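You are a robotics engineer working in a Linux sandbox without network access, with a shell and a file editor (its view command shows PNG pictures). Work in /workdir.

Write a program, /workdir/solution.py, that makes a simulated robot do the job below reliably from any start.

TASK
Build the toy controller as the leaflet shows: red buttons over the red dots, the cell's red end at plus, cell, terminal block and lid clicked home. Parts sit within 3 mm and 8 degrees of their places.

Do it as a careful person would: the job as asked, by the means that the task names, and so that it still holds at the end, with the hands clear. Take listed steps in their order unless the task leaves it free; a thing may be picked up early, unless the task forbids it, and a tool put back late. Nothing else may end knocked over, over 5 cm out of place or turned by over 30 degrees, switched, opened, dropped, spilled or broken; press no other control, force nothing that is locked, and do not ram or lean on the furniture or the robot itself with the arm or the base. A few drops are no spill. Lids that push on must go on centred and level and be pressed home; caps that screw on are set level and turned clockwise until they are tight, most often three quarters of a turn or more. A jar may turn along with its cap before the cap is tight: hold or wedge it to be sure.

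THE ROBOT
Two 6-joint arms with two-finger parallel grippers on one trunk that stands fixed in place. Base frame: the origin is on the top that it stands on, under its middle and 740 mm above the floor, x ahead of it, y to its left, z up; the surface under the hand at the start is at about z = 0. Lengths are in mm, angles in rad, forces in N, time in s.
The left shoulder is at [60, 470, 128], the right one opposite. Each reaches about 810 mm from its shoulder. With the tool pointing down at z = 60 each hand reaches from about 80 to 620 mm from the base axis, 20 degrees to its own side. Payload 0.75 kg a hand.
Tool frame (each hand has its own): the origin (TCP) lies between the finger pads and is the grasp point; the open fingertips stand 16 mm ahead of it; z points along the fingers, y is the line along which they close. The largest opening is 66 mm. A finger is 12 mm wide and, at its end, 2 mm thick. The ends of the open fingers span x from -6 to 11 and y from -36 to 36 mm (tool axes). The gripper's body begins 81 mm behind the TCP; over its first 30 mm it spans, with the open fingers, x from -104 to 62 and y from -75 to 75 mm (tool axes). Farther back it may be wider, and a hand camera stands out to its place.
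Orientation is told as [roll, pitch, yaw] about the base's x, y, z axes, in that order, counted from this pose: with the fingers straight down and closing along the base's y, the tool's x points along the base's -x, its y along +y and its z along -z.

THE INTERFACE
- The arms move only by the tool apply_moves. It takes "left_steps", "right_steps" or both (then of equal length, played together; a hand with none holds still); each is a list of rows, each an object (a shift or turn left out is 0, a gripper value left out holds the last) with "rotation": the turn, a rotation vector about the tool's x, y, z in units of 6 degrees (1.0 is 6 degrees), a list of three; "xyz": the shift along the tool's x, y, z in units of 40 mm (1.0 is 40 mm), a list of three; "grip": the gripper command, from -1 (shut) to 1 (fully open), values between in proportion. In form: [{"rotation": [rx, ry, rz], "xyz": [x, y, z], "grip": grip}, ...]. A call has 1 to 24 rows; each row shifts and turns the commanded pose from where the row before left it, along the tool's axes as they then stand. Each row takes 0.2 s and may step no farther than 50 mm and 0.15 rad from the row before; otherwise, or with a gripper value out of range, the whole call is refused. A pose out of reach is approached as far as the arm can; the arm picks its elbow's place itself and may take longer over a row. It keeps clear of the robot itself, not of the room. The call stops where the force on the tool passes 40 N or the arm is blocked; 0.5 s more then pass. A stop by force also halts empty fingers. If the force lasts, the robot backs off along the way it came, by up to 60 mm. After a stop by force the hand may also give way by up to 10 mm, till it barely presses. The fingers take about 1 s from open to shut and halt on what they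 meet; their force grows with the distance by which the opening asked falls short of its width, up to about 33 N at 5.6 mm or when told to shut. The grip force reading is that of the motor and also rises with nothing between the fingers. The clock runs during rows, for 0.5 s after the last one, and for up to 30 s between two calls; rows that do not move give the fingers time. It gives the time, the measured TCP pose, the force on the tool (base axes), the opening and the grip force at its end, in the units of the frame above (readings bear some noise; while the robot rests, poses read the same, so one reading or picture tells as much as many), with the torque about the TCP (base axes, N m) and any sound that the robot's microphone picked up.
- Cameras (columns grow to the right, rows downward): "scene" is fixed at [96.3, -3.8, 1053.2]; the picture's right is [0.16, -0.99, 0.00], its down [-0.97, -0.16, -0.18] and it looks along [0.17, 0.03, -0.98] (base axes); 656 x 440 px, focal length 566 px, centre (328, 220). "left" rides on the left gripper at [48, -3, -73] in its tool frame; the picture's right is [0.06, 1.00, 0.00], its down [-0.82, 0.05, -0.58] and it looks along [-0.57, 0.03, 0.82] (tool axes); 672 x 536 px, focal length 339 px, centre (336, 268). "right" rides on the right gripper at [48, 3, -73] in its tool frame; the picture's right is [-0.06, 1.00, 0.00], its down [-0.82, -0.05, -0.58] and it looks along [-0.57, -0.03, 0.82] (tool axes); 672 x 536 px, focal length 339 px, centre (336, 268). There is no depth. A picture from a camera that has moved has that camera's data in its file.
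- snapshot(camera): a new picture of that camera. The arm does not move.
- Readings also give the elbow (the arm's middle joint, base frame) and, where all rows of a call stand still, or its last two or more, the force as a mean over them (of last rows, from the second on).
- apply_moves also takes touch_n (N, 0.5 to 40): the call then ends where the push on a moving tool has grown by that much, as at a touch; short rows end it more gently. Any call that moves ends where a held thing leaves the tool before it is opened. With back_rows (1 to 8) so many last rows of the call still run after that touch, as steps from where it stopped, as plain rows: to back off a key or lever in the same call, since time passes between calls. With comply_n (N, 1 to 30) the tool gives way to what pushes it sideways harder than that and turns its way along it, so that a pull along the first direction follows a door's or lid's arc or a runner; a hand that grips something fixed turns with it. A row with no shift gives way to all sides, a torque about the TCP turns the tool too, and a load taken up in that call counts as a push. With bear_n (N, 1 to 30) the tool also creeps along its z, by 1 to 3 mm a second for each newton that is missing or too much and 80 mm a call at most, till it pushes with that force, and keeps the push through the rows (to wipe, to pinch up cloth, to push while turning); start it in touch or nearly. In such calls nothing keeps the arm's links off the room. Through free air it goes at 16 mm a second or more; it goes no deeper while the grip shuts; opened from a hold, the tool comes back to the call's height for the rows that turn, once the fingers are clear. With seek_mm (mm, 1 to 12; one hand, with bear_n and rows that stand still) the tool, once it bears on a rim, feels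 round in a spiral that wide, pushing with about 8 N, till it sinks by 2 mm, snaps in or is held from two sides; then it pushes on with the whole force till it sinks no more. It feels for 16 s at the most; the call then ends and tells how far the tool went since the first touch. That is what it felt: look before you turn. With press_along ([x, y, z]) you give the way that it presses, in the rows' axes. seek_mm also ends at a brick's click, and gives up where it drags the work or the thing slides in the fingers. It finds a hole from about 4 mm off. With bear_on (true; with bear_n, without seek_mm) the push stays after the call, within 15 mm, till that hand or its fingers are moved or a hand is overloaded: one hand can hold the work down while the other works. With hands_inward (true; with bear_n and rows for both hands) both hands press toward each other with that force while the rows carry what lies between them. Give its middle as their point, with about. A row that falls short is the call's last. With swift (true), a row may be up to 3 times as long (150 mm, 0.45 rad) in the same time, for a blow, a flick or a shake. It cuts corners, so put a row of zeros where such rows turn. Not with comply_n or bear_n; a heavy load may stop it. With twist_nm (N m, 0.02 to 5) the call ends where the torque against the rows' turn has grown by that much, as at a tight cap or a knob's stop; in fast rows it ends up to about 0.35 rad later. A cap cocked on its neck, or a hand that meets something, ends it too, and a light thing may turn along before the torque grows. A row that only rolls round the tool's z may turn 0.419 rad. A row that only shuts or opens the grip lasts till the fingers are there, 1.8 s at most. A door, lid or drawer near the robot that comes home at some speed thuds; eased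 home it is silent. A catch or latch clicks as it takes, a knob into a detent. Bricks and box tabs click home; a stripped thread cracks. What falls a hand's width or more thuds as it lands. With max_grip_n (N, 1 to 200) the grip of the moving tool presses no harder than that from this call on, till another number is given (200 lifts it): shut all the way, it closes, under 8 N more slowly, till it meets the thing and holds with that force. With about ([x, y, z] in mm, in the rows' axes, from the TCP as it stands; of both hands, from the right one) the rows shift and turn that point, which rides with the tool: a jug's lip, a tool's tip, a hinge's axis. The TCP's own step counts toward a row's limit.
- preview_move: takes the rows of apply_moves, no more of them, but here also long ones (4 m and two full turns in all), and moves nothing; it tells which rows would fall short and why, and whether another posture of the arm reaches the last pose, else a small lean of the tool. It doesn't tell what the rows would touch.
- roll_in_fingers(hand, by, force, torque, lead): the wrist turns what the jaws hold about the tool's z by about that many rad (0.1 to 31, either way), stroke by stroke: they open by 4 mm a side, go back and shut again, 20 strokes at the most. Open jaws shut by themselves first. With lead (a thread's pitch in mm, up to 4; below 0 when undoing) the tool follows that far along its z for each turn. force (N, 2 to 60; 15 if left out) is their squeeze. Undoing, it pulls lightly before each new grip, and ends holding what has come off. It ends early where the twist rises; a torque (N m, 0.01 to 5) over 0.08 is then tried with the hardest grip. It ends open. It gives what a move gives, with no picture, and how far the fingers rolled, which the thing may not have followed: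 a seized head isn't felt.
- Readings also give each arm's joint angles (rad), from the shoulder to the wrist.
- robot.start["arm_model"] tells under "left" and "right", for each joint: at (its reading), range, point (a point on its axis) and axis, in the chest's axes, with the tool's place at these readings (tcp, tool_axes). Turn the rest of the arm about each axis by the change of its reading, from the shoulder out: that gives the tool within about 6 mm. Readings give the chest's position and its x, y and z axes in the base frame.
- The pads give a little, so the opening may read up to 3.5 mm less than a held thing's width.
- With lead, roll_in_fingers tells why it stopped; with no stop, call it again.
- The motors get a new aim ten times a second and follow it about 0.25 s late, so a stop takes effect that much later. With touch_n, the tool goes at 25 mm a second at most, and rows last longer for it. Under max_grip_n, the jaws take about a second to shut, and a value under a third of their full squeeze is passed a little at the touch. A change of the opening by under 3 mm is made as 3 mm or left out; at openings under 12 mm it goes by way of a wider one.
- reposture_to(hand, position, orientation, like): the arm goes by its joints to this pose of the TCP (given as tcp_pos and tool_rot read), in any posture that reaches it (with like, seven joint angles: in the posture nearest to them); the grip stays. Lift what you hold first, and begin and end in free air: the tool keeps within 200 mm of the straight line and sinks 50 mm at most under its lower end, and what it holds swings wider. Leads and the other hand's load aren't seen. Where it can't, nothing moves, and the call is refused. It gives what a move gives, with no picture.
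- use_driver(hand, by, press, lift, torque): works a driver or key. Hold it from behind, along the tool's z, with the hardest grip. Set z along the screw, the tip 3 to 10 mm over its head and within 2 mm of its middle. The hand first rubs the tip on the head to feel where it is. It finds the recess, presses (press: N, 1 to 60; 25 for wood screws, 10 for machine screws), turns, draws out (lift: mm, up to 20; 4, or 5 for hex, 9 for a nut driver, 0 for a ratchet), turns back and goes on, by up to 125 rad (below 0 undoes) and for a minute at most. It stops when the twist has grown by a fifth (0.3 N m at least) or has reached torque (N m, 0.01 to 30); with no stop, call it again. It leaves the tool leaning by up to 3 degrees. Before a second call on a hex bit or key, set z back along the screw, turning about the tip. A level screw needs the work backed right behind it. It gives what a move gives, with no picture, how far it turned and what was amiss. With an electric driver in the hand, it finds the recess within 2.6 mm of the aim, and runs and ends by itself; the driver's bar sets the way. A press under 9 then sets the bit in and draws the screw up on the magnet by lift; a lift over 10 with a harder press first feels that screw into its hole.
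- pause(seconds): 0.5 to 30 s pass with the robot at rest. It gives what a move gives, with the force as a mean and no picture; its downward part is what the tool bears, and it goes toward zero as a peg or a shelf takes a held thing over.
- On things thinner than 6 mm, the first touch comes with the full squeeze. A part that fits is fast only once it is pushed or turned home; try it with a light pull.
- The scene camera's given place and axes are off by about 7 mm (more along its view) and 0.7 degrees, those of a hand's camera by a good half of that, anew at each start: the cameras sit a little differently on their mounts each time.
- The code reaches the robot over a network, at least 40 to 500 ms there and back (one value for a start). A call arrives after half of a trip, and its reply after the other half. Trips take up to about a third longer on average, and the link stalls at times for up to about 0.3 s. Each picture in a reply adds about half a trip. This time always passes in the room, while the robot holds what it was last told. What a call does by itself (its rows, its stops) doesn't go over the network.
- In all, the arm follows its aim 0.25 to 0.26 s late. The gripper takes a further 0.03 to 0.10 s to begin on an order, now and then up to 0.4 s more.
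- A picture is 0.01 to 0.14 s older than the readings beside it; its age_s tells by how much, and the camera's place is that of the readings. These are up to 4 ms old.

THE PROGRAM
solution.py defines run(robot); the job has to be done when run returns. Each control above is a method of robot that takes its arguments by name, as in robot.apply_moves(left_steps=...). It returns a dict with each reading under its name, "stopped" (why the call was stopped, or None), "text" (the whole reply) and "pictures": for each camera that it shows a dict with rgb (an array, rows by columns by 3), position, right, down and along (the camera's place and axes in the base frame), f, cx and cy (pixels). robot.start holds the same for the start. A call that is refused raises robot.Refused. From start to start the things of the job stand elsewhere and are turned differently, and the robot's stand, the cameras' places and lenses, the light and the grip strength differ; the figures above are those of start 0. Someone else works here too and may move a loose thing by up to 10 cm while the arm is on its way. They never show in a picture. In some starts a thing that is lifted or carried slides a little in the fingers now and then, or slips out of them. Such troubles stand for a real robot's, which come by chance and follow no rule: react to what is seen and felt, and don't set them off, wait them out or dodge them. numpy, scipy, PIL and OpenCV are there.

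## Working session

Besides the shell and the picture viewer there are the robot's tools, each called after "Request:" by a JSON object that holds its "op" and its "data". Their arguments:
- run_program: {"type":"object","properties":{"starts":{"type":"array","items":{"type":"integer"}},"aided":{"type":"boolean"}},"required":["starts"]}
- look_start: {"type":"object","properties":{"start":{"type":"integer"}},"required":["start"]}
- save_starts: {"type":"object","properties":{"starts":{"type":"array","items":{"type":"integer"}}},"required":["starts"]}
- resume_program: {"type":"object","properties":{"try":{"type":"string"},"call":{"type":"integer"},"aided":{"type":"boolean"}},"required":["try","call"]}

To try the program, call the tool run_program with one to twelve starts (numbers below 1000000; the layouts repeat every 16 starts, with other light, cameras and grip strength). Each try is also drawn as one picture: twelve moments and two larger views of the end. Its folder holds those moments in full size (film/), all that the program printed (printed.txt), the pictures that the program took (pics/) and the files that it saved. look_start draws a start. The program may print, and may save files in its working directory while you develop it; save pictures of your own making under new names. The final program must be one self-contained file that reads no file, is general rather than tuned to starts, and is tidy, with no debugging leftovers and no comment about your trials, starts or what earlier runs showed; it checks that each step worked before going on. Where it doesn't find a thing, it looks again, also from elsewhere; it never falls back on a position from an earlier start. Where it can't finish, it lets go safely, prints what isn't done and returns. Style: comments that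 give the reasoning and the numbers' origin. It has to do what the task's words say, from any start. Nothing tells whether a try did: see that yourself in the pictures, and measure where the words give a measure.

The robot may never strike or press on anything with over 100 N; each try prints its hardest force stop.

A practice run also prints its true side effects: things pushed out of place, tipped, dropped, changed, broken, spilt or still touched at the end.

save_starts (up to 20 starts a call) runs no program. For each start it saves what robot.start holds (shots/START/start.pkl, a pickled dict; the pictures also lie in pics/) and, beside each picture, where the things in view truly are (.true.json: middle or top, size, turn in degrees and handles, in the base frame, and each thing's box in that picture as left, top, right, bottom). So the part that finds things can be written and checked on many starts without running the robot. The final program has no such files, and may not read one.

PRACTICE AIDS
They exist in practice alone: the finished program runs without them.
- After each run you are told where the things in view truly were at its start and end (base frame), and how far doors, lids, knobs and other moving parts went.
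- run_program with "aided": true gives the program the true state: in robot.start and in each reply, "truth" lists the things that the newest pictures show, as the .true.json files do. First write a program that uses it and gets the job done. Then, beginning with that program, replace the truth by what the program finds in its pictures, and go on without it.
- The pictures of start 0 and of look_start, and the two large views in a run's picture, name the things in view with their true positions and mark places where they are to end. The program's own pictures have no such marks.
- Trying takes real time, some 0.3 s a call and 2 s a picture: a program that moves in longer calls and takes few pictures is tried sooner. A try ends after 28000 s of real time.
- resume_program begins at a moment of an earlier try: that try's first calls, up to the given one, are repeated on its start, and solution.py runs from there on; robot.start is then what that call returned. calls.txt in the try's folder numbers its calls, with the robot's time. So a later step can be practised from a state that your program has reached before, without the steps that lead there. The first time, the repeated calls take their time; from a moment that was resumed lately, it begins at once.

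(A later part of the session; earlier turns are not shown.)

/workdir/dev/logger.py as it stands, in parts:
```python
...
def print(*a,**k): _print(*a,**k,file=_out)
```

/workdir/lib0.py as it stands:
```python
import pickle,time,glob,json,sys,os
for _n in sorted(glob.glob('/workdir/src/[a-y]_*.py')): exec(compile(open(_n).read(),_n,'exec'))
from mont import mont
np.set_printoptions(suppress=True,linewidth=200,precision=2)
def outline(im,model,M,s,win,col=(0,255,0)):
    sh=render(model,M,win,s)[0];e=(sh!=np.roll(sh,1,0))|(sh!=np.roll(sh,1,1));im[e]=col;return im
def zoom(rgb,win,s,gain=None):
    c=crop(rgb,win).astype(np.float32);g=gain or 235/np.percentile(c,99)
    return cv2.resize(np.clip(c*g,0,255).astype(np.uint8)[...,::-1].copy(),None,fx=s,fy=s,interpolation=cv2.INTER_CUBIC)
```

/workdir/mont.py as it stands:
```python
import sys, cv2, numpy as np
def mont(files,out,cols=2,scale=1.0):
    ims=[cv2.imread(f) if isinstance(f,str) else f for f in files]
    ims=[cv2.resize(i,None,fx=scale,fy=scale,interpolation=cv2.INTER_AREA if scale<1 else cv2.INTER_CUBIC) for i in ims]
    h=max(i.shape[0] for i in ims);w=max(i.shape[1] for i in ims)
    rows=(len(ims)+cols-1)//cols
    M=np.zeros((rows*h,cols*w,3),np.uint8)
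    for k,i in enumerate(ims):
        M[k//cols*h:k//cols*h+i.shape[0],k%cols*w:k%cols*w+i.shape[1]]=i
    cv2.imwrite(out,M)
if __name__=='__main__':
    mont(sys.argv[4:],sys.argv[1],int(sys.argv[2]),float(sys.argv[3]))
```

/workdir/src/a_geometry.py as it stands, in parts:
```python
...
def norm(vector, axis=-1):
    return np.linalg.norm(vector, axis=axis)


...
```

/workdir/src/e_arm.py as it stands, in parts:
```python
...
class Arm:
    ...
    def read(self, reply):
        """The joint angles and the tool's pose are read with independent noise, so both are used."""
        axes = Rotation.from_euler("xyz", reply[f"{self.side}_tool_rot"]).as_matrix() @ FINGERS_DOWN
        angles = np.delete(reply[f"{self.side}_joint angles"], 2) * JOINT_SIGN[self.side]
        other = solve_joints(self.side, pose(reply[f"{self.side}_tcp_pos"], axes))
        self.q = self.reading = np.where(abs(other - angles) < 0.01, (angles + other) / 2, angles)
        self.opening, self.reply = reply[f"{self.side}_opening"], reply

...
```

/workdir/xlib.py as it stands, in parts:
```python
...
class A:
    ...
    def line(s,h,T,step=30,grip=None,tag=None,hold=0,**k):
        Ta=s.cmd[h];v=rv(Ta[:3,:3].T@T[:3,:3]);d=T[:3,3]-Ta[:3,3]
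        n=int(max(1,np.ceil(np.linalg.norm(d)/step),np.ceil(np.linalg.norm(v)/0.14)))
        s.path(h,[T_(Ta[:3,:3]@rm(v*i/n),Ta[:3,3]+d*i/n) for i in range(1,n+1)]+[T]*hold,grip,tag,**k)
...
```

Request:
{"op": "run_program", "data": {"starts": [0,1,3,4,7,8,9,10,11,12,13,15], "aided": true}}

```text
start 0: the program ran to its end; ended at 127 s after 98 calls; force stops 0; side effects: none; picture: runs/007_start0/film.png
truly, at the start (base frame, mm): large micro switch middle [303.0, 322.0, 20.0], turned 154.0 degrees; large micro switch middle [169.0, 199.0, 9.0], turned -59.0 degrees; large micro switch middle [208.0, 250.0, 20.0], turned -80.0 degrees; large micro switch middle [313.0, 376.0, 5.0], turned 166.0 degrees; large micro switch middle [355.0, 312.0, 20.0], turned 177.0 degrees; large micro switch middle [336.0, 147.0, 20.0], turned 100.0 degrees; large micro switch middle [463.0, 216.0, 20.0], turned -5.0 degrees; large micro switch middle [374.0, 269.0, 20.0], turned -96.0 degrees; wooden key pad middle [268.0, -150.0, 21.0], turned -90.0 degrees; wooden key pad middle [290.0, -192.0, 21.0], turned -69.0 degrees; wooden key pad middle [453.0, -174.0, 21.0], turned 14.0 degrees; wooden key pad middle [431.0, -204.0, 21.0], turned -166.0 degrees; wooden key pad middle [399.0, -307.0, 21.0], turned 167.0 degrees; wooden key pad middle [362.0, -153.0, 21.0], turned -145.0 degrees; wooden key pad middle [375.0, -242.0, 21.0], turned 147.0 degrees; rechargeable cell middle [348.0, 211.0, 18.0], turned 20.0 degrees
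truly, at the end (base frame, mm): large micro switch middle [303.0, 322.0, 20.0], turned 154.0 degrees; large micro switch middle [169.0, 199.0, 9.0], turned -59.0 degrees; large micro switch middle [208.0, 250.0, 20.0], turned -80.0 degrees; large micro switch middle [313.0, 376.0, 5.0], turned 166.0 degrees; large micro switch middle [355.0, 312.0, 20.0], turned 177.0 degrees; large micro switch middle [336.0, 147.0, 20.0], turned 100.0 degrees; large micro switch middle [463.0, 216.0, 20.0], turned -5.0 degrees; large micro switch middle [374.0, 269.0, 20.0], turned -96.0 degrees; wooden key pad middle [268.0, -150.0, 21.0], turned -90.0 degrees; wooden key pad middle [290.0, -192.0, 21.0], turned -69.0 degrees; wooden key pad middle [453.0, -174.0, 21.0], turned 14.0 degrees; wooden key pad middle [301.0, -320.0, 21.0], turned -118.0 degrees; wooden key pad middle [431.0, -204.0, 21.0], turned -166.0 degrees; wooden key pad middle [399.0, -307.0, 21.0], turned 167.0 degrees; wooden key pad middle [362.0, -153.0, 21.0], turned -145.0 degrees; wooden key pad middle [375.0, -242.0, 21.0], turned 147.0 degrees
wall 177.1106436252594 13:49:28

start 1: the program ran to its end; ended at 140 s after 94 calls; force stops 0; side effects: none; picture: runs/007_start1/film.png
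truly, at the start (base frame, mm): large micro switch middle [279.0, 199.0, 20.0], turned 132.0 degrees; large micro switch middle [164.0, 162.0, 9.0], turned -41.0 degrees; large micro switch middle [208.0, 67.0, 20.0], turned 77.0 degrees; large micro switch middle [308.0, 270.0, 9.0], turned -88.0 degrees; large micro switch middle [320.0, 97.0, 20.0], turned 136.0 degrees; large micro switch middle [522.0, 62.0, 5.0], turned -98.0 degrees; large micro switch middle [428.0, 213.0, 20.0], turned 137.0 degrees; large micro switch middle [321.0, 48.0, 20.0], turned -101.0 degrees; wooden key pad middle [345.0, -312.0, 21.0], turned -43.0 degrees; wooden key pad middle [417.0, -245.0, 21.0], turned -179.0 degrees; wooden key pad middle [427.0, -378.0, 21.0], turned 169.0 degrees; wooden key pad middle [450.0, -336.0, 21.0], turned -174.0 degrees; wooden key pad middle [297.0, -238.0, 21.0], turned 24.0 degrees; wooden key pad middle [303.0, -412.0, 21.0], turned 83.0 degrees; wooden key pad middle [256.0, -335.0, 21.0], turned 122.0 degrees; wooden key pad middle [318.0, -350.0, 21.0], turned -46.0 degrees
truly, at the end (base frame, mm): large micro switch middle [279.0, 199.0, 20.0], turned 132.0 degrees; large micro switch middle [164.0, 162.0, 9.0], turned -41.0 degrees; large micro switch middle [208.0, 67.0, 20.0], turned 77.0 degrees; large micro switch middle [308.0, 270.0, 9.0], turned -88.0 degrees; large micro switch middle [320.0, 97.0, 20.0], turned 136.0 degrees; large micro switch middle [522.0, 62.0, 5.0], turned -98.0 degrees; large micro switch middle [428.0, 213.0, 20.0], turned 137.0 degrees; large micro switch middle [321.0, 48.0, 20.0], turned -101.0 degrees; wooden key pad middle [345.0, -312.0, 21.0], turned -43.0 degrees; wooden key pad middle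 [417.0, -245.0, 21.0], turned -179.0 degrees; wooden key pad middle [427.0, -378.0, 21.0], turned 169.0 degrees; wooden key pad middle [450.0, -336.0, 21.0], turned -174.0 degrees; wooden key pad middle [297.0, -238.0, 21.0], turned 24.0 degrees; wooden key pad middle [303.0, -412.0, 21.0], turned 83.0 degrees; wooden key pad middle [256.0, -335.0, 21.0], turned 122.0 degrees; wooden key pad middle [318.0, -350.0, 21.0], turned -46.0 degrees
wall 173.41257905960083 13:49:53

start 3: the program ran to its end; ended at 111 s after 91 calls; force stops 0; side effects: none; picture: runs/007_start3/film.png
truly, at the start (base frame, mm): large micro switch middle [189.0, 220.0, 9.0], turned -65.0 degrees; large micro switch middle [220.0, 168.0, 20.0], turned 97.0 degrees; large micro switch middle [151.0, 83.0, 9.0], turned 163.0 degrees; large micro switch middle [220.0, 275.0, 9.0], turned -60.0 degrees; large micro switch middle [325.0, 113.0, 20.0], turned -105.0 degrees; large micro switch middle [390.0, 152.0, 20.0], turned -53.0 degrees; large micro switch middle [487.0, 46.0, 20.0], turned -118.0 degrees; large micro switch middle [486.0, 209.0, 20.0], turned 75.0 degrees; wooden key pad middle [268.0, -250.0, 21.0], turned -90.0 degrees; wooden key pad middle [472.0, -247.0, 21.0], turned 28.0 degrees; wooden key pad middle [465.0, -333.0, 21.0], turned 21.0 degrees; wooden key pad middle [434.0, -395.0, 21.0], turned -114.0 degrees; wooden key pad middle [316.0, -305.0, 21.0], turned -144.0 degrees; wooden key pad middle [455.0, -288.0, 21.0], turned 124.0 degrees; wooden key pad middle [376.0, -332.0, 21.0], turned -116.0 degrees; wooden key pad middle [349.0, -409.0, 21.0], turned 127.0 degrees
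truly, at the end (base frame, mm): large micro switch middle [189.0, 220.0, 9.0], turned -65.0 degrees; large micro switch middle [220.0, 168.0, 20.0], turned 97.0 degrees; large micro switch middle [151.0, 83.0, 9.0], turned 163.0 degrees; large micro switch middle [220.0, 275.0, 9.0], turned -60.0 degrees; large micro switch middle [325.0, 113.0, 20.0], turned -105.0 degrees; large micro switch middle [390.0, 152.0, 20.0], turned -53.0 degrees; large micro switch middle [487.0, 46.0, 20.0], turned -118.0 degrees; large micro switch middle [486.0, 209.0, 20.0], turned 75.0 degrees; wooden key pad middle [268.0, -250.0, 21.0], turned -90.0 degrees; wooden key pad middle [472.0, -247.0, 21.0], turned 28.0 degrees; wooden key pad middle [465.0, -333.0, 21.0], turned 21.0 degrees; wooden key pad middle [434.0, -395.0, 21.0], turned -114.0 degrees; wooden key pad middle [316.0, -305.0, 21.0], turned -144.0 degrees; wooden key pad middle [455.0, -288.0, 21.0], turned 124.0 degrees; wooden key pad middle [376.0, -332.0, 21.0], turned -116.0 degrees; wooden key pad middle [349.0, -409.0, 21.0], turned 127.0 degrees
wall 160.52733874320984 13:49:14

start 4: the program ran to its end; ended at 111 s after 93 calls; force stops 0; side effects: none; picture: runs/007_start4/film.png
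truly, at the start (base frame, mm): large micro switch middle [215.0, 388.0, 9.0], turned -123.0 degrees; large micro switch middle [179.0, 172.0, 5.0], turned -83.0 degrees; large micro switch middle [166.0, 225.0, 9.0], turned -87.0 degrees; large micro switch middle [178.0, 336.0, 5.0], turned -124.0 degrees; large micro switch middle [405.0, 225.0, 20.0], turned -1.0 degrees; large micro switch middle [361.0, 169.0, 20.0], turned 177.0 degrees; large micro switch middle [439.0, 167.0, 20.0], turned 169.0 degrees; large micro switch middle [495.0, 161.0, 20.0], turned 0.0 degrees; wooden key pad middle [254.0, -227.0, 21.0], turned 180.0 degrees; wooden key pad middle [409.0, -183.0, 21.0], turned -74.0 degrees; wooden key pad middle [368.0, -217.0, 21.0], turned 60.0 degrees; wooden key pad middle [311.0, -239.0, 21.0], turned -59.0 degrees; wooden key pad middle [409.0, -333.0, 10.0], turned 158.0 degrees; rechargeable cell middle [296.0, 213.0, 18.0], turned -156.0 degrees; terminal block middle [487.0, 189.0, 17.0], turned 3.0 degrees; controller lid middle [459.0, -2.0, 22.0], turned -98.0 degrees
truly, at the end (base frame, mm): large micro switch middle [215.0, 388.0, 9.0], turned -123.0 degrees; large micro switch middle [179.0, 172.0, 5.0], turned -83.0 degrees; large micro switch middle [166.0, 225.0, 9.0], turned -87.0 degrees; large micro switch middle [178.0, 336.0, 5.0], turned -124.0 degrees; large micro switch middle [405.0, 225.0, 20.0], turned -1.0 degrees; large micro switch middle [361.0, 169.0, 20.0], turned 177.0 degrees; large micro switch middle [439.0, 167.0, 20.0], turned 169.0 degrees; large micro switch middle [495.0, 161.0, 20.0], turned 0.0 degrees; wooden key pad middle [254.0, -227.0, 21.0], turned 180.0 degrees; wooden key pad middle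 [440.0, -180.0, 21.0], turned -94.0 degrees; wooden key pad middle [409.0, -183.0, 21.0], turned -74.0 degrees; wooden key pad middle [368.0, -217.0, 21.0], turned 60.0 degrees; wooden key pad middle [311.0, -239.0, 21.0], turned -59.0 degrees; wooden key pad middle [409.0, -333.0, 10.0], turned 158.0 degrees; wooden key pad middle [276.0, -333.0, 10.0], turned -32.0 degrees; wooden key pad middle [460.0, -241.0, 21.0], turned 127.0 degrees
wall 157.81762623786926 13:49:39

start 7: the program ran to its end; ended at 111 s after 93 calls; force stops 0; side effects: none; picture: runs/007_start7/film.png
truly, at the start (base frame, mm): large micro switch middle [218.0, 286.0, 20.0], turned -109.0 degrees; large micro switch middle [160.0, 158.0, 9.0], turned -162.0 degrees; large micro switch middle [234.0, 234.0, 20.0], turned -130.0 degrees; large micro switch middle [235.0, 342.0, 9.0], turned -141.0 degrees; large micro switch middle [497.0, 258.0, 20.0], turned 152.0 degrees; large micro switch middle [326.0, 179.0, 20.0], turned 138.0 degrees; large micro switch middle [410.0, 167.0, 20.0], turned -179.0 degrees; large micro switch middle [387.0, 215.0, 20.0], turned 66.0 degrees; wooden key pad middle [409.0, -205.0, 21.0], turned 93.0 degrees; wooden key pad middle [459.0, -241.0, 21.0], turned -40.0 degrees; wooden key pad middle [289.0, -239.0, 21.0], turned -136.0 degrees; wooden key pad middle [247.0, -396.0, 7.0], turned -152.0 degrees; wooden key pad middle [317.0, -343.0, 21.0], turned -125.0 degrees; wooden key pad middle [492.0, -193.0, 21.0], turned -132.0 degrees; wooden key pad middle [379.0, -256.0, 21.0], turned 1.0 degrees; wooden key pad middle [431.0, -324.0, 21.0], turned 168.0 degrees
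truly, at the end (base frame, mm): large micro switch middle [218.0, 286.0, 20.0], turned -109.0 degrees; large micro switch middle [160.0, 158.0, 9.0], turned -162.0 degrees; large micro switch middle [234.0, 234.0, 20.0], turned -130.0 degrees; large micro switch middle [235.0, 342.0, 9.0], turned -141.0 degrees; large micro switch middle [497.0, 258.0, 20.0], turned 152.0 degrees; large micro switch middle [326.0, 179.0, 20.0], turned 138.0 degrees; large micro switch middle [410.0, 167.0, 20.0], turned -179.0 degrees; large micro switch middle [387.0, 215.0, 20.0], turned 66.0 degrees; wooden key pad middle [417.0, -286.0, 21.0], turned -84.0 degrees; wooden key pad middle [459.0, -241.0, 21.0], turned -40.0 degrees; wooden key pad middle [289.0, -239.0, 21.0], turned -136.0 degrees; wooden key pad middle [247.0, -396.0, 7.0], turned -152.0 degrees; wooden key pad middle [317.0, -343.0, 21.0], turned -125.0 degrees; wooden key pad middle [431.0, -324.0, 21.0], turned 168.0 degrees; rechargeable cell middle [461.0, 179.0, 18.0], turned 83.0 degrees; terminal block middle [496.0, 129.0, 17.0], turned 98.0 degrees
wall 156.12298321723938 13:49:38

start 8: the program ran to its end; ended at 118 s after 94 calls; force stops 0; side effects: none; picture: runs/007_start8/film.png
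truly, at the start (base frame, mm): large micro switch middle [302.0, 275.0, 5.0], turned 23.0 degrees; large micro switch middle [204.0, 158.0, 20.0], turned 161.0 degrees; large micro switch middle [164.0, 127.0, 9.0], turned -62.0 degrees; large micro switch middle [292.0, 293.0, 9.0], turned -60.0 degrees; large micro switch middle [431.0, 29.0, 20.0], turned -41.0 degrees; large micro switch middle [445.0, 86.0, 20.0], turned -86.0 degrees; large micro switch middle [409.0, 95.0, 20.0], turned 82.0 degrees; large micro switch middle [481.0, 170.0, 20.0], turned 140.0 degrees; wooden key pad middle [426.0, -347.0, 21.0], turned -155.0 degrees; wooden key pad middle [342.0, -420.0, 21.0], turned 39.0 degrees; wooden key pad middle [380.0, -330.0, 21.0], turned -60.0 degrees; wooden key pad middle [435.0, -270.0, 21.0], turned -166.0 degrees; wooden key pad middle [383.0, -268.0, 21.0], turned -122.0 degrees; wooden key pad middle [401.0, -424.0, 21.0], turned 40.0 degrees; wooden key pad middle [290.0, -414.0, 21.0], turned -52.0 degrees; wooden key pad middle [479.0, -280.0, 21.0], turned -143.0 degrees
truly, at the end (base frame, mm): large micro switch middle [302.0, 275.0, 5.0], turned 23.0 degrees; large micro switch middle [204.0, 158.0, 20.0], turned 161.0 degrees; large micro switch middle [164.0, 127.0, 9.0], turned -62.0 degrees; large micro switch middle [292.0, 293.0, 9.0], turned -60.0 degrees; large micro switch middle [431.0, 29.0, 20.0], turned -41.0 degrees; large micro switch middle [445.0, 86.0, 20.0], turned -86.0 degrees; large micro switch middle [409.0, 95.0, 20.0], turned 82.0 degrees; large micro switch middle [481.0, 170.0, 20.0], turned 140.0 degrees; wooden key pad middle [426.0, -347.0, 21.0], turned -155.0 degrees; wooden key pad middle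 [342.0, -420.0, 21.0], turned 39.0 degrees; wooden key pad middle [380.0, -330.0, 21.0], turned -60.0 degrees; wooden key pad middle [435.0, -270.0, 21.0], turned -166.0 degrees; wooden key pad middle [383.0, -268.0, 21.0], turned -122.0 degrees; wooden key pad middle [401.0, -424.0, 21.0], turned 40.0 degrees; wooden key pad middle [290.0, -414.0, 21.0], turned -52.0 degrees; wooden key pad middle [479.0, -280.0, 21.0], turned -143.0 degrees
wall 163.84095525741577 13:49:17

start 9: the program ran to its end; ended at 108 s after 94 calls; force stops 0; side effects: none; picture: runs/007_start9/film.png
truly, at the start (base frame, mm): large micro switch middle [209.0, 276.0, 20.0], turned 117.0 degrees; large micro switch middle [162.0, 219.0, 9.0], turned 19.0 degrees; large micro switch middle [216.0, 219.0, 20.0], turned -41.0 degrees; large micro switch middle [250.0, 334.0, 9.0], turned -88.0 degrees; large micro switch middle [485.0, 93.0, 20.0], turned 17.0 degrees; large micro switch middle [363.0, 110.0, 20.0], turned -7.0 degrees; large micro switch middle [491.0, 257.0, 20.0], turned 136.0 degrees; large micro switch middle [381.0, 250.0, 20.0], turned -36.0 degrees; wooden key pad middle [437.0, -195.0, 21.0], turned 130.0 degrees; wooden key pad middle [476.0, -240.0, 21.0], turned -68.0 degrees; wooden key pad middle [439.0, -296.0, 21.0], turned 111.0 degrees; wooden key pad middle [259.0, -306.0, 21.0], turned -2.0 degrees; wooden key pad middle [388.0, -339.0, 21.0], turned 146.0 degrees; wooden key pad middle [299.0, -250.0, 21.0], turned 52.0 degrees; wooden key pad middle [300.0, -314.0, 21.0], turned -72.0 degrees; wooden key pad middle [389.0, -271.0, 21.0], turned -146.0 degrees
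truly, at the end (base frame, mm): large micro switch middle [209.0, 276.0, 20.0], turned 117.0 degrees; large micro switch middle [162.0, 219.0, 9.0], turned 19.0 degrees; large micro switch middle [216.0, 219.0, 20.0], turned -41.0 degrees; large micro switch middle [250.0, 334.0, 9.0], turned -88.0 degrees; large micro switch middle [485.0, 93.0, 20.0], turned 17.0 degrees; large micro switch middle [363.0, 110.0, 20.0], turned -7.0 degrees; large micro switch middle [491.0, 257.0, 20.0], turned 136.0 degrees; large micro switch middle [381.0, 250.0, 20.0], turned -36.0 degrees; wooden key pad middle [476.0, -240.0, 21.0], turned -68.0 degrees; wooden key pad middle [439.0, -296.0, 21.0], turned 111.0 degrees; wooden key pad middle [259.0, -306.0, 21.0], turned -2.0 degrees; wooden key pad middle [388.0, -339.0, 21.0], turned 146.0 degrees; wooden key pad middle [299.0, -250.0, 21.0], turned 52.0 degrees; wooden key pad middle [300.0, -314.0, 21.0], turned -72.0 degrees; wooden key pad middle [389.0, -271.0, 21.0], turned -146.0 degrees; rechargeable cell middle [285.0, 201.0, 18.0], turned -85.0 degrees
wall 149.98514008522034 13:49:55

start 10: the program ran to its end; ended at 133 s after 89 calls; force stops 0; side effects: none; picture: runs/007_start10/film.png
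truly, at the start (base frame, mm): large micro switch middle [174.0, 271.0, 9.0], turned -141.0 degrees; large micro switch middle [179.0, 157.0, 9.0], turned -23.0 degrees; large micro switch middle [188.0, 58.0, 9.0], turned -96.0 degrees; large micro switch middle [149.0, 208.0, 9.0], turned 62.0 degrees; large micro switch middle [302.0, 77.0, 20.0], turned -93.0 degrees; large micro switch middle [261.0, 155.0, 20.0], turned 14.0 degrees; large micro switch middle [355.0, 176.0, 20.0], turned 3.0 degrees; large micro switch middle [450.0, 77.0, 20.0], turned -53.0 degrees; wooden key pad middle [272.0, -373.0, 21.0], turned 172.0 degrees; wooden key pad middle [347.0, -267.0, 21.0], turned 144.0 degrees; wooden key pad middle [357.0, -353.0, 21.0], turned -174.0 degrees; wooden key pad middle [424.0, -299.0, 21.0], turned 58.0 degrees; wooden key pad middle [456.0, -362.0, 21.0], turned -44.0 degrees; wooden key pad middle [368.0, -305.0, 21.0], turned 5.0 degrees; wooden key pad middle [305.0, -408.0, 21.0], turned -130.0 degrees; wooden key pad middle [409.0, -404.0, 21.0], turned -125.0 degrees
truly, at the end (base frame, mm): large micro switch middle [174.0, 271.0, 9.0], turned -141.0 degrees; large micro switch middle [179.0, 157.0, 9.0], turned -23.0 degrees; large micro switch middle [188.0, 58.0, 9.0], turned -96.0 degrees; large micro switch middle [149.0, 208.0, 9.0], turned 62.0 degrees; large micro switch middle [302.0, 77.0, 20.0], turned -93.0 degrees; large micro switch middle [261.0, 155.0, 20.0], turned 14.0 degrees; large micro switch middle [355.0, 176.0, 20.0], turned 3.0 degrees; large micro switch middle [450.0, 77.0, 20.0], turned -53.0 degrees; wooden key pad middle [272.0, -373.0, 21.0], turned 172.0 degrees; wooden key pad middle [347.0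, -267.0, 21.0], turned 144.0 degrees; wooden key pad middle [357.0, -353.0, 21.0], turned -174.0 degrees; wooden key pad middle [424.0, -299.0, 21.0], turned 58.0 degrees; wooden key pad middle [456.0, -362.0, 21.0], turned -44.0 degrees; wooden key pad middle [368.0, -305.0, 21.0], turned 5.0 degrees; wooden key pad middle [305.0, -408.0, 21.0], turned -130.0 degrees; wooden key pad middle [409.0, -404.0, 21.0], turned -125.0 degrees
wall 164.34103870391846 13:50:23

start 11: the program ran to its end; ended at 124 s after 97 calls; force stops 0; side effects: none; picture: runs/007_start11/film.png
truly, at the start (base frame, mm): large micro switch middle [226.0, 368.0, 9.0], turned 4.0 degrees; large micro switch middle [172.0, 213.0, 9.0], turned -129.0 degrees; large micro switch middle [214.0, 157.0, 20.0], turned 17.0 degrees; large micro switch middle [180.0, 378.0, 9.0], turned 155.0 degrees; large micro switch middle [484.0, 304.0, 20.0], turned 3.0 degrees; large micro switch middle [373.0, 208.0, 20.0], turned 123.0 degrees; large micro switch middle [496.0, 273.0, 20.0], turned -25.0 degrees; large micro switch middle [489.0, 216.0, 20.0], turned 162.0 degrees; wooden key pad middle [284.0, -258.0, 21.0], turned -160.0 degrees; wooden key pad middle [489.0, -154.0, 21.0], turned 54.0 degrees; wooden key pad middle [442.0, -198.0, 21.0], turned 150.0 degrees; wooden key pad middle [296.0, -197.0, 21.0], turned 86.0 degrees; wooden key pad middle [436.0, -307.0, 21.0], turned 130.0 degrees; wooden key pad middle [367.0, -363.0, 10.0], turned 129.0 degrees; wooden key pad middle [401.0, -196.0, 21.0], turned 60.0 degrees; wooden key pad middle [366.0, -247.0, 21.0], turned 175.0 degrees
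truly, at the end (base frame, mm): large micro switch middle [226.0, 368.0, 9.0], turned 4.0 degrees; large micro switch middle [172.0, 213.0, 9.0], turned -129.0 degrees; large micro switch middle [214.0, 157.0, 20.0], turned 17.0 degrees; large micro switch middle [180.0, 378.0, 9.0], turned 155.0 degrees; large micro switch middle [484.0, 304.0, 20.0], turned 3.0 degrees; large micro switch middle [373.0, 208.0, 20.0], turned 123.0 degrees; large micro switch middle [496.0, 273.0, 20.0], turned -25.0 degrees; large micro switch middle [489.0, 216.0, 20.0], turned 162.0 degrees; wooden key pad middle [284.0, -258.0, 21.0], turned -160.0 degrees; wooden key pad middle [489.0, -154.0, 21.0], turned 54.0 degrees; wooden key pad middle [442.0, -198.0, 21.0], turned 150.0 degrees; wooden key pad middle [296.0, -197.0, 21.0], turned 86.0 degrees; wooden key pad middle [436.0, -307.0, 21.0], turned 130.0 degrees; wooden key pad middle [367.0, -363.0, 10.0], turned 129.0 degrees; rechargeable cell middle [318.0, 297.0, 18.0], turned 81.0 degrees; terminal block middle [418.0, 220.0, 17.0], turned 69.0 degrees
wall 162.5897514820099 13:50:12

start 12: the program ran to its end; ended at 138 s after 98 calls; force stops 0; side effects: none; picture: runs/007_start12/film.png
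truly, at the start (base frame, mm): large micro switch middle [247.0, 239.0, 20.0], turned 58.0 degrees; large micro switch middle [192.0, 122.0, 15.0], turned 171.0 degrees; large micro switch middle [160.0, 176.0, 9.0], turned -23.0 degrees; large micro switch middle [239.0, 188.0, 20.0], turned 46.0 degrees; large micro switch middle [308.0, 137.0, 20.0], turned 86.0 degrees; large micro switch middle [410.0, 207.0, 20.0], turned -27.0 degrees; large micro switch middle [437.0, 70.0, 20.0], turned -134.0 degrees; large micro switch middle [499.0, 153.0, 20.0], turned 85.0 degrees; wooden key pad middle [294.0, -374.0, 21.0], turned 15.0 degrees; wooden key pad middle [313.0, -293.0, 21.0], turned 93.0 degrees; wooden key pad middle [455.0, -287.0, 21.0], turned -45.0 degrees; wooden key pad middle [393.0, -261.0, 21.0], turned -146.0 degrees; wooden key pad middle [262.0, -320.0, 21.0], turned 7.0 degrees; wooden key pad middle [391.0, -335.0, 21.0], turned 42.0 degrees; wooden key pad middle [383.0, -470.0, 10.0], turned 26.0 degrees; wooden key pad middle [288.0, -251.0, 20.0], turned 5.0 degrees
truly, at the end (base frame, mm): large micro switch middle [307.0, 217.0, 20.0], turned 58.0 degrees; large micro switch middle [192.0, 122.0, 15.0], turned 171.0 degrees; large micro switch middle [160.0, 176.0, 9.0], turned -23.0 degrees; large micro switch middle [239.0, 188.0, 20.0], turned 46.0 degrees; large micro switch middle [308.0, 137.0, 20.0], turned 86.0 degrees; large micro switch middle [410.0, 207.0, 20.0], turned -27.0 degrees; large micro switch middle [437.0, 70.0, 20.0], turned -134.0 degrees; large micro switch middle [499.0, 153.0, 20.0], turned 85.0 degrees; wooden key pad middle [294.0, -374.0, 21.0], turned 15.0 degrees; wooden key pad middle [313.0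, -293.0, 21.0], turned 93.0 degrees; wooden key pad middle [455.0, -287.0, 21.0], turned -45.0 degrees; wooden key pad middle [393.0, -261.0, 21.0], turned -146.0 degrees; wooden key pad middle [262.0, -320.0, 21.0], turned 7.0 degrees; wooden key pad middle [391.0, -335.0, 21.0], turned 42.0 degrees; wooden key pad middle [383.0, -470.0, 10.0], turned 26.0 degrees; wooden key pad middle [288.0, -251.0, 20.0], turned 5.0 degrees
wall 180.92171716690063 13:49:35

start 13: the program ran to its end; ended at 125 s after 94 calls; force stops 0; side effects: none; picture: runs/007_start13/film.png
truly, at the start (base frame, mm): large micro switch middle [239.0, 299.0, 20.0], turned -121.0 degrees; large micro switch middle [231.0, 146.0, 20.0], turned 168.0 degrees; large micro switch middle [182.0, 127.0, 9.0], turned -94.0 degrees; large micro switch middle [290.0, 284.0, 20.0], turned -44.0 degrees; large micro switch middle [289.0, 144.0, 20.0], turned -23.0 degrees; large micro switch middle [482.0, 147.0, 20.0], turned 152.0 degrees; large micro switch middle [413.0, 120.0, 20.0], turned -41.0 degrees; large micro switch middle [500.0, 227.0, 20.0], turned -69.0 degrees; wooden key pad middle [374.0, -226.0, 21.0], turned -101.0 degrees; wooden key pad middle [349.0, -415.0, 10.0], turned 41.0 degrees; wooden key pad middle [322.0, -261.0, 21.0], turned -92.0 degrees; wooden key pad middle [464.0, -277.0, 21.0], turned -142.0 degrees; wooden key pad middle [409.0, -247.0, 21.0], turned 154.0 degrees; wooden key pad middle [427.0, -200.0, 21.0], turned 12.0 degrees; wooden key pad middle [479.0, -210.0, 21.0], turned -34.0 degrees; rechargeable cell middle [328.0, 202.0, 18.0], turned 77.0 degrees
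truly, at the end (base frame, mm): large micro switch middle [239.0, 299.0, 20.0], turned -121.0 degrees; large micro switch middle [231.0, 146.0, 20.0], turned 168.0 degrees; large micro switch middle [182.0, 127.0, 9.0], turned -94.0 degrees; large micro switch middle [290.0, 284.0, 20.0], turned -44.0 degrees; large micro switch middle [289.0, 144.0, 20.0], turned -23.0 degrees; large micro switch middle [482.0, 147.0, 20.0], turned 152.0 degrees; large micro switch middle [413.0, 120.0, 20.0], turned -41.0 degrees; large micro switch middle [500.0, 227.0, 20.0], turned -69.0 degrees; wooden key pad middle [374.0, -226.0, 21.0], turned -101.0 degrees; wooden key pad middle [349.0, -415.0, 10.0], turned 41.0 degrees; wooden key pad middle [322.0, -261.0, 21.0], turned -92.0 degrees; wooden key pad middle [464.0, -277.0, 21.0], turned -142.0 degrees; wooden key pad middle [409.0, -247.0, 21.0], turned 154.0 degrees; wooden key pad middle [427.0, -200.0, 21.0], turned 12.0 degrees; wooden key pad middle [479.0, -210.0, 21.0], turned -34.0 degrees; wooden key pad middle [274.0, -381.0, 10.0], turned 65.0 degrees
wall 161.38733792304993 13:50:11

start 15: the program ran to its end; ended at 109 s after 89 calls; force stops 0; side effects: none; picture: runs/007_start15/film.png
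truly, at the start (base frame, mm): large micro switch middle [207.0, 261.0, 20.0], turned 148.0 degrees; large micro switch middle [164.0, 133.0, 9.0], turned -27.0 degrees; large micro switch middle [217.0, 119.0, 20.0], turned -71.0 degrees; large micro switch middle [161.0, 298.0, 9.0], turned -1.0 degrees; large micro switch middle [409.0, 198.0, 20.0], turned 36.0 degrees; large micro switch middle [486.0, 154.0, 20.0], turned 122.0 degrees; large micro switch middle [488.0, 105.0, 20.0], turned -129.0 degrees; large micro switch middle [520.0, -65.0, 9.0], turned 88.0 degrees; wooden key pad middle [451.0, -286.0, 21.0], turned -170.0 degrees; wooden key pad middle [386.0, -209.0, 21.0], turned 87.0 degrees; wooden key pad middle [324.0, -321.0, 21.0], turned -79.0 degrees; wooden key pad middle [451.0, -229.0, 21.0], turned 23.0 degrees; wooden key pad middle [366.0, -265.0, 21.0], turned -93.0 degrees; wooden key pad middle [252.0, -372.0, 21.0], turned -127.0 degrees; wooden key pad middle [299.0, -278.0, 21.0], turned 85.0 degrees; wooden key pad middle [406.0, -300.0, 21.0], turned 1.0 degrees
truly, at the end (base frame, mm): large micro switch middle [207.0, 261.0, 20.0], turned 148.0 degrees; large micro switch middle [164.0, 133.0, 9.0], turned -27.0 degrees; large micro switch middle [217.0, 119.0, 20.0], turned -71.0 degrees; large micro switch middle [161.0, 298.0, 9.0], turned -1.0 degrees; large micro switch middle [409.0, 198.0, 20.0], turned 36.0 degrees; large micro switch middle [486.0, 154.0, 20.0], turned 122.0 degrees; large micro switch middle [488.0, 105.0, 20.0], turned -129.0 degrees; large micro switch middle [520.0, -65.0, 9.0], turned 88.0 degrees; wooden key pad middle [451.0, -286.0, 21.0], turned -170.0 degrees; wooden key pad middle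 [386.0, -209.0, 21.0], turned 87.0 degrees; wooden key pad middle [324.0, -321.0, 21.0], turned -79.0 degrees; wooden key pad middle [451.0, -229.0, 21.0], turned 23.0 degrees; wooden key pad middle [366.0, -265.0, 21.0], turned -93.0 degrees; wooden key pad middle [252.0, -372.0, 21.0], turned -127.0 degrees; wooden key pad middle [299.0, -278.0, 21.0], turned 85.0 degrees; wooden key pad middle [406.0, -300.0, 21.0], turned 1.0 degrees
wall 155.09973192214966 13:49:37
```

```bash
cd /workdir; ls runs; grep -l Traceback runs/007*/*.txt; grep -h "STOP\|False\|no view" runs/007*/debug.txt | cut -c1-220 | head -30
```

```text
002_start1
003_start0
004_start0
005_start0
006_start14
006_start6
007_start0
007_start1
007_start10
007_start11
007_start12
007_start13
007_start15
007_start3
007_start4
007_start7
007_start8
007_start9
no viewpoint {'name': 'large micro switch', 'centre': [522.0, 62.0, 5.0], 'size': [28.0, 10.0, 19.0], 'yaw': -98.0, 'tilt': 90, 'foot_top_z': [0.0, 10.0]}
right ('survey', 70, 20) doubt 2.6 False [ 0.24  0.22  0.22  0.33 -0.57 -0.41] [1.   1.08 1.14] 0.06s
no viewpoint {'name': 'large micro switch', 'centre': [174.0, 271.0, 9.0], 'size': [28.0, 10.0, 19.0], 'yaw': -141.0, 'tilt': 0, 'foot_top_z': [0.0, 19.0]}
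left ('step', 'down15') doubt 0.6 False [-0.22 -0.11 -0.37 -1.22  0.9  -0.3 ] [1.17 1.27 1.45] 0.04s
left ('step', 'wrist') doubt 0.6 False [-0.38 -0.28 -0.1  -1.16  0.31  0.08] [1.09 1.2  1.37] 0.04s
left ('step', 'down15') doubt 0.7 False [-0.04  0.1  -0.19 -0.18  0.24 -0.04] [1.23 1.33 1.52] 0.05s
left ('step', 'wrist') doubt 0.6 False [-0.07 -0.02 -0.09 -0.83  0.7  -0.75] [1.25 1.37 1.56] 0.05s
left ('step', 'all') doubt 0.2 False [-0.22 -0.2  -0.01 -0.74  0.49 -0.29] [1.27 1.37 1.59] 0.06s
left ('step', 'down8') doubt 0.2 False [-0.06 -0.26 -0.36 -0.98  0.07 -0.02] [1.15 1.27 1.45] 0.07s
right ('survey', 20, 0) doubt 70.4 False [-0.32  0.04  0.14  1.01  1.01 -0.96] [0.74 0.86 0.97] 0.08s
no viewpoint {'name': 'wooden key pad', 'centre': [383.0, -470.0, 10.0], 'size': [22.0, 13.0, 20.0], 'yaw': 26.0, 'tilt': 180, 'foot_top_z': [0.0, 20.0]}
no viewpoint {'name': 'wooden key pad', 'centre': [349.0, -415.0, 10.0], 'size': [22.0, 13.0, 20.0], 'yaw': 41.0, 'tilt': 180, 'foot_top_z': [0.0, 20.0]}
right ('survey', 70, 20) doubt 2.1 False [-0.18 -0.33  0.1   0.32 -0.04  0.33] [0.74 0.85 0.89] 0.06s
no viewpoint {'name': 'large micro switch', 'centre': [520.0, -65.0, 9.0], 'size': [28.0, 10.0, 19.0], 'yaw': 88.0, 'tilt': 0, 'foot_top_z': [0.0, 19.0]}
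no viewpoint {'name': 'large micro switch', 'centre': [189.0, 220.0, 9.0], 'size': [28.0, 10.0, 19.0], 'yaw': -65.0, 'tilt': 0, 'foot_top_z': [0.0, 19.0]}
no viewpoint {'name': 'large micro switch', 'centre': [215.0, 388.0, 9.0], 'size': [28.0, 10.0, 19.0], 'yaw': -123.0, 'tilt': 0, 'foot_top_z': [0.0, 19.0]}
no viewpoint {'name': 'large micro switch', 'centre': [179.0, 172.0, 5.0], 'size': [28.0, 10.0, 19.0], 'yaw': -83.0, 'tilt': 90, 'foot_top_z': [0.0, 10.0]}
no viewpoint {'name': 'large micro switch', 'centre': [178.0, 336.0, 5.0], 'size': [28.0, 10.0, 19.0], 'yaw': -124.0, 'tilt': 90, 'foot_top_z': [0.0, 10.0]}
no viewpoint {'name': 'wooden key pad', 'centre': [247.0, -396.0, 7.0], 'size': [22.0, 13.0, 20.0], 'yaw': -152.0, 'tilt': 90, 'foot_top_z': [0.0, 13.0]}
no viewpoint {'name': 'large micro switch', 'centre': [302.0, 275.0, 5.0], 'size': [28.0, 10.0, 19.0], 'yaw': 23.0, 'tilt': 90, 'foot_top_z': [0.0, 10.0]}
```

```bash
cd /workdir
cat > t9.py <<'E'
exec(open('lib0.py').read())
S=[];M=[];LT=[];ER=[]
for f in sorted(glob.glob('runs/007*/log.pkl')):
    L=pickle.load(open(f,'rb'))
    S+=[k for n,k,r in L if n=='step'];M+=[(f,k) for n,k,r in L if n=='moved']
    for h in('left','right'): LT.append([k for n,k,r in L if n=='step' and k['side']==h][-1]['lag'])
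pickle.dump((S,M),open('steps.pkl','wb'))
for tag in('arrive','down15','wrist','all','down8'):
    E=np.array([s['e'] for s in S if s['tag']==tag])*[1,1,1,1e3,1e3,1e3];Q=np.array([s['q']-s['goal'] for s in S if s['tag']==tag])*1e3
    print(tag,len(E),'mean',E.mean(0),'std',E.std(0),'xy pct',np.percentile(norm(E[:,:2]),[50,90,100]),'\n      joints',Q.mean(0),Q.std(0))
LT=np.array(LT)*1e3;print(LT.mean(0).T);print(LT.std(0).T)
E=np.array([k['q']-k['goal'] for f,k in M])*1e3;print('moves',E.mean(0),E.std(0),abs(E).max(0))
import matplotlib;matplotlib.use('Agg');import matplotlib.pyplot as plt
fig,ax=plt.subplots(2,3,figsize=(18,11))
for j in range(6):
    a=ax.flat[j]
    for tag,c in(('down15','b'),('wrist','g'),('all','r'),('down8','k')):
        for rev,m in((0,'.'),(1,'x')):
            ss=[s for s in S if s['tag']==tag and (s['h0'][j]!=s['h'][j])==rev]
            a.plot([(s['goal']-s['q0'])[j]*1e3 for s in ss],[(s['q']-s['goal'])[j]*1e3 for s in ss],c+m,ms=5)
    a.grid();a.set_title(f'j{j+1}: error vs step');a.set_xlim(-60,60);a.set_ylim(-10,10)
plt.tight_layout();plt.savefig('v/a.png',dpi=80)
E
python3 t9.py
```

```text
arrive 72 mean [-0.02 -0.02 -0.27 -1.28 -0.68 -0.14] std [1.22 1.19 1.42 4.53 5.3  2.79] xy pct [1.34 2.85 5.23] 
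      joints [ 0.43  0.95 -0.43 -0.86  0.88  0.68] [1.97 3.61 5.57 4.44 5.61 3.42]
down15 72 mean [ 0.05 -0.02  0.27  0.39 -0.63  0.34] std [0.88 0.99 1.07 3.29 3.93 3.86] xy pct [1.07 2.04 2.88] 
      joints [ 0.07 -0.23 -0.66  0.23  0.45 -0.27] [1.96 4.96 8.67 3.38 6.19 4.31]
wrist 48 mean [-0.32 -0.76 -1.27 -3.04  1.37 -0.58] std [1.08 0.78 1.44 5.55 6.19 3.53] xy pct [1.13 2.52 4.29] 
      joints [-0.29  1.16  2.74  1.58  0.86 -0.25] [2.17 4.43 8.43 4.57 9.41 4.78]
all 24 mean [ 0.33  0.18 -0.43 -0.18 -1.04  0.47] std [0.64 0.95 1.23 3.29 3.69 3.94] xy pct [0.83 2.01 2.55] 
      joints [-0.14  1.31 -0.56 -0.85  0.43 -0.27] [1.73 2.53 5.63 2.44 5.13 3.54]
down8 72 mean [ 0.18  0.47  1.13  2.21 -0.42 -0.36] std [1.06 0.81 1.51 3.23 4.39 2.06] xy pct [1.11 2.18 4.12] 
      joints [-0.12 -0.78 -2.74 -0.17  0.18  0.27] [0.69 2.58 6.45 2.21 5.22 2.2 ]
[[-0.05  0.9   1.54  0.22  0.06  0.19]
 [ 0.    2.47  2.43 -0.08  2.31  0.  ]
 [ 4.99 11.04  8.76  2.24  2.99  4.82]]
[[0.75 4.3  3.44 0.53 1.17 1.17]
 [0.   0.8  1.17 0.15 2.6  0.  ]
 [0.93 1.76 1.94 0.93 0.96 0.95]]
moves [0.09 1.83 0.87 0.06 0.72 0.12] [3.2  8.05 8.46 5.45 5.93 4.06] [11.99 39.63 38.32 17.24 28.99 14.18]Traceback (most recent call last):
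  File "/workdir/t9.py", line 13, in <module>
    import matplotlib;matplotlib.use('Agg');import matplotlib.pyplot as plt
    ^^^^^^^^^^^^^^^^^
ModuleNotFoundError: No module named 'matplotlib'
```

```bash
cd /workdir; cat >> lib0.py <<'E'
def scatter(series,xl,yl,title='',size=(600,420)):
    im=np.full((size[1],size[0],3),255,np.uint8)
    P=lambda x,y:(int((x-xl[0])/(xl[1]-xl[0])*size[0]),int((yl[1]-y)/(yl[1]-yl[0])*size[1]))
    for lim,hor in((xl,0),(yl,1)):
        st=10**np.floor(np.log10((lim[1]-lim[0])/2.5));st*=2 if (lim[1]-lim[0])/st>12 else 1
        for v in np.arange(np.ceil(lim[0]/st)*st,lim[1],st):
            a,b=(P(xl[0],v),P(xl[1],v)) if hor else (P(v,yl[0]),P(v,yl[1]));cv2.line(im,a,b,(120,)*3 if abs(v)<1e-9 else (225,)*3);cv2.putText(im,'%g'%round(v,6),(a[0]+2,a[1]-3),0,.4,(0,0,0))
    for x,y,c,m in series:
        for a,b in zip(x,y):
            if np.isfinite(a+b): cv2.circle(im,P(a,b),2,c,-1) if m=='.' else cv2.drawMarker(im,P(a,b),c,cv2.MARKER_TILTED_CROSS,7)
    cv2.putText(im,title,(60,16),0,.55,(0,0,0));return im
E
cat > t10.py <<'E'
exec(open('lib0.py').read())
S,M=pickle.load(open('steps.pkl','rb'));ims=[]
for j in range(6):
    ser=[]
    for tag,c in(('down15',(255,0,0)),('wrist',(0,160,0)),('all',(0,0,255)),('down8',(0,0,0))):
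        for rev,m in((0,'.'),(1,'x')):
            ss=[s for s in S if s['tag']==tag and (s['h0'][j]!=s['h'][j])==rev]
            ser.append(([(s['aim']-s['aim0'])[j]*1e3 for s in ss],[(s['q']-s['q0'])[j]*1e3 for s in ss],c,m))
    r=(20,60,60,20,60,30)[j];ims.append(scatter(ser,(-r,r),(-r,r),f'j{j+1}: moved vs aim change (x = reversal)'))
mont(ims,'v/a.png',3,1)
for s in S[:16]: print(s['side'],s['tag'],'goal step',(s['goal']-s['q0'])*1e3,'aim',(s['aim']-s['aim0'])*1e3,'got',(s['q']-s['q0'])*1e3,'read',(s['qr']-s['q'])*1e3)
E
python3 t10.py
```

```text
left arrive goal step [-297.23  224.2  -469.28   -8.77  250.32 -245.56] aim [-298.74  217.55 -468.94   -9.97  254.73 -259.41] got [-297.29  220.97 -464.22   -7.92  246.97 -247.98] read [0. 0. 0. 0. 0. 0.]
left down15 goal step [ -0.22  16.34  25.65  -0.9  -41.01   2.54] aim [  0.    16.13  47.35  -0.93 -50.47  11.92] got [ -0.63  12.86  31.79  -4.   -46.78   7.  ] read [ 0.51  0.7  -0.11 -1.18 -0.76  1.27]
left wrist goal step [ 0.38  3.47 -6.05  3.05  5.47 -4.48] aim [  0.    -0.    -0.     5.65  -1.87 -14.32] got [-0.19  0.33  1.43  3.86 -0.96 -6.15] read [ 0.13  0.72 -1.42 -0.03  1.13 -0.02]
left down8 goal step [ -0.18   7.78  15.18  -0.14 -23.34   0.04] aim [  0.     7.83  15.28  -0.   -23.21   0.  ] got [ -0.07   9.35  14.85  -0.28 -23.81   0.21] read [-0.37  0.59 -1.15 -0.64  0.47  0.31]
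left arrive goal step [ 237.85   -4.62  -73.77    0.2    81.35 1783.77] aim [ 245.99   -4.62  -89.06    0.     86.3  1794.57] got [ 240.15    0.24  -76.21    3.44   85.07 1782.94] read [0. 0. 0. 0. 0. 0.]
left down15 goal step [ -2.88   8.58  32.1   -2.98 -45.23   0.51] aim [-11.33   7.88  52.38  -4.98 -55.29   0.92] got [ -0.83   5.41  32.19  -1.95 -46.19   3.37] read [-0.15  1.69 -2.61  0.64  2.02 -0.54]
left wrist goal step [-2.15  3.13 -0.04 -0.95  0.98 -2.96] aim [ 0.    0.    0.01 -5.53 10.07  0.  ] got [-1.71  0.41  3.91 -2.2   0.54  0.05] read [-0.57  1.34 -1.84  0.75  0.73 -0.25]
left down8 goal step [ -0.11   7.64  15.28  -0.04 -22.96   0.06] aim [  0.     7.62  15.4   -0.   -31.24   0.  ] got [ -0.48  10.4    6.55  -7.59 -17.36   3.35] read [-0.62  1.36 -1.22  1.04  0.48 -1.14]
left arrive goal step [ -121.3   -257.37   317.45     8.21   -61.31 -3451.08] aim [ -120.13  -272.16   314.47     9.63   -59.39 -3455.45] got [ -120.98  -258.77   324.07     7.74   -71.79 -3445.25] read [0. 0. 0. 0. 0. 0.]
left down15 goal step [ -0.74  19.05  21.89   0.67 -35.75  -5.94] aim [  0.    37.67  22.36  -0.   -36.4   -5.71] got [ -0.09  21.61  17.83   0.32 -31.85  -9.48] read [-1.65 -0.41  0.69  1.5  -1.66 -1.44]
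left all goal step [-0.72 -2.57  4.16  0.44 -4.02  3.45] aim [  0.   -21.25   4.06  -0.    -3.89  13.85] got [-0.34 -0.66  3.64  1.19 -3.97 -0.11] read [-0.83  0.17  0.42  0.27 -0.44 -0.75]
left down8 goal step [ -0.19  10.21  14.27   0.12 -24.64  -0.03] aim [  0.    28.97  14.27  -0.   -24.5    0.  ] got [ -0.2    9.26  15.67  -2.51 -23.84   8.8 ] read [-0.57 -0.41  0.69  0.8  -1.76 -0.08]
right arrive goal step [ -152.68   163.98  -369.59    -1.67   201.16 -1329.32] aim [ -155.77   158.88  -393.52    -1.55   210.35 -1332.71] got [ -154.27   163.05  -371.62    -3.85   200.   -1325.47] read [0. 0. 0. 0. 0. 0.]
right down15 goal step [  1.91  15.37  31.66   1.73 -43.41  -3.12] aim [  7.27  15.35  54.91   5.01 -49.34  -3.75] got [  3.06  18.95  26.98   0.62 -35.31  -9.68] read [ 0.44  0.97 -0.08  0.2  -0.59  0.65]
right wrist goal step [-1.15 -3.59  4.66  1.01 -7.94  6.65] aim [ 0.   -0.01 -0.   -5.01 -2.31 17.08] got [ 0.15  1.37  3.27 -0.19 -4.72  5.63] read [ 0.19  0.31 -0.02  0.47  0.1   0.41]
right down8 goal step [ -0.14   8.72  14.33  -0.08 -23.1    0.13] aim [  0.     8.63  14.44  -0.   -22.93   0.  ] got [ -0.02   2.21  20.41  -0.36 -25.03   1.94] read [ 0.2   0.61 -0.17  0.24 -1.08  0.26]
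```

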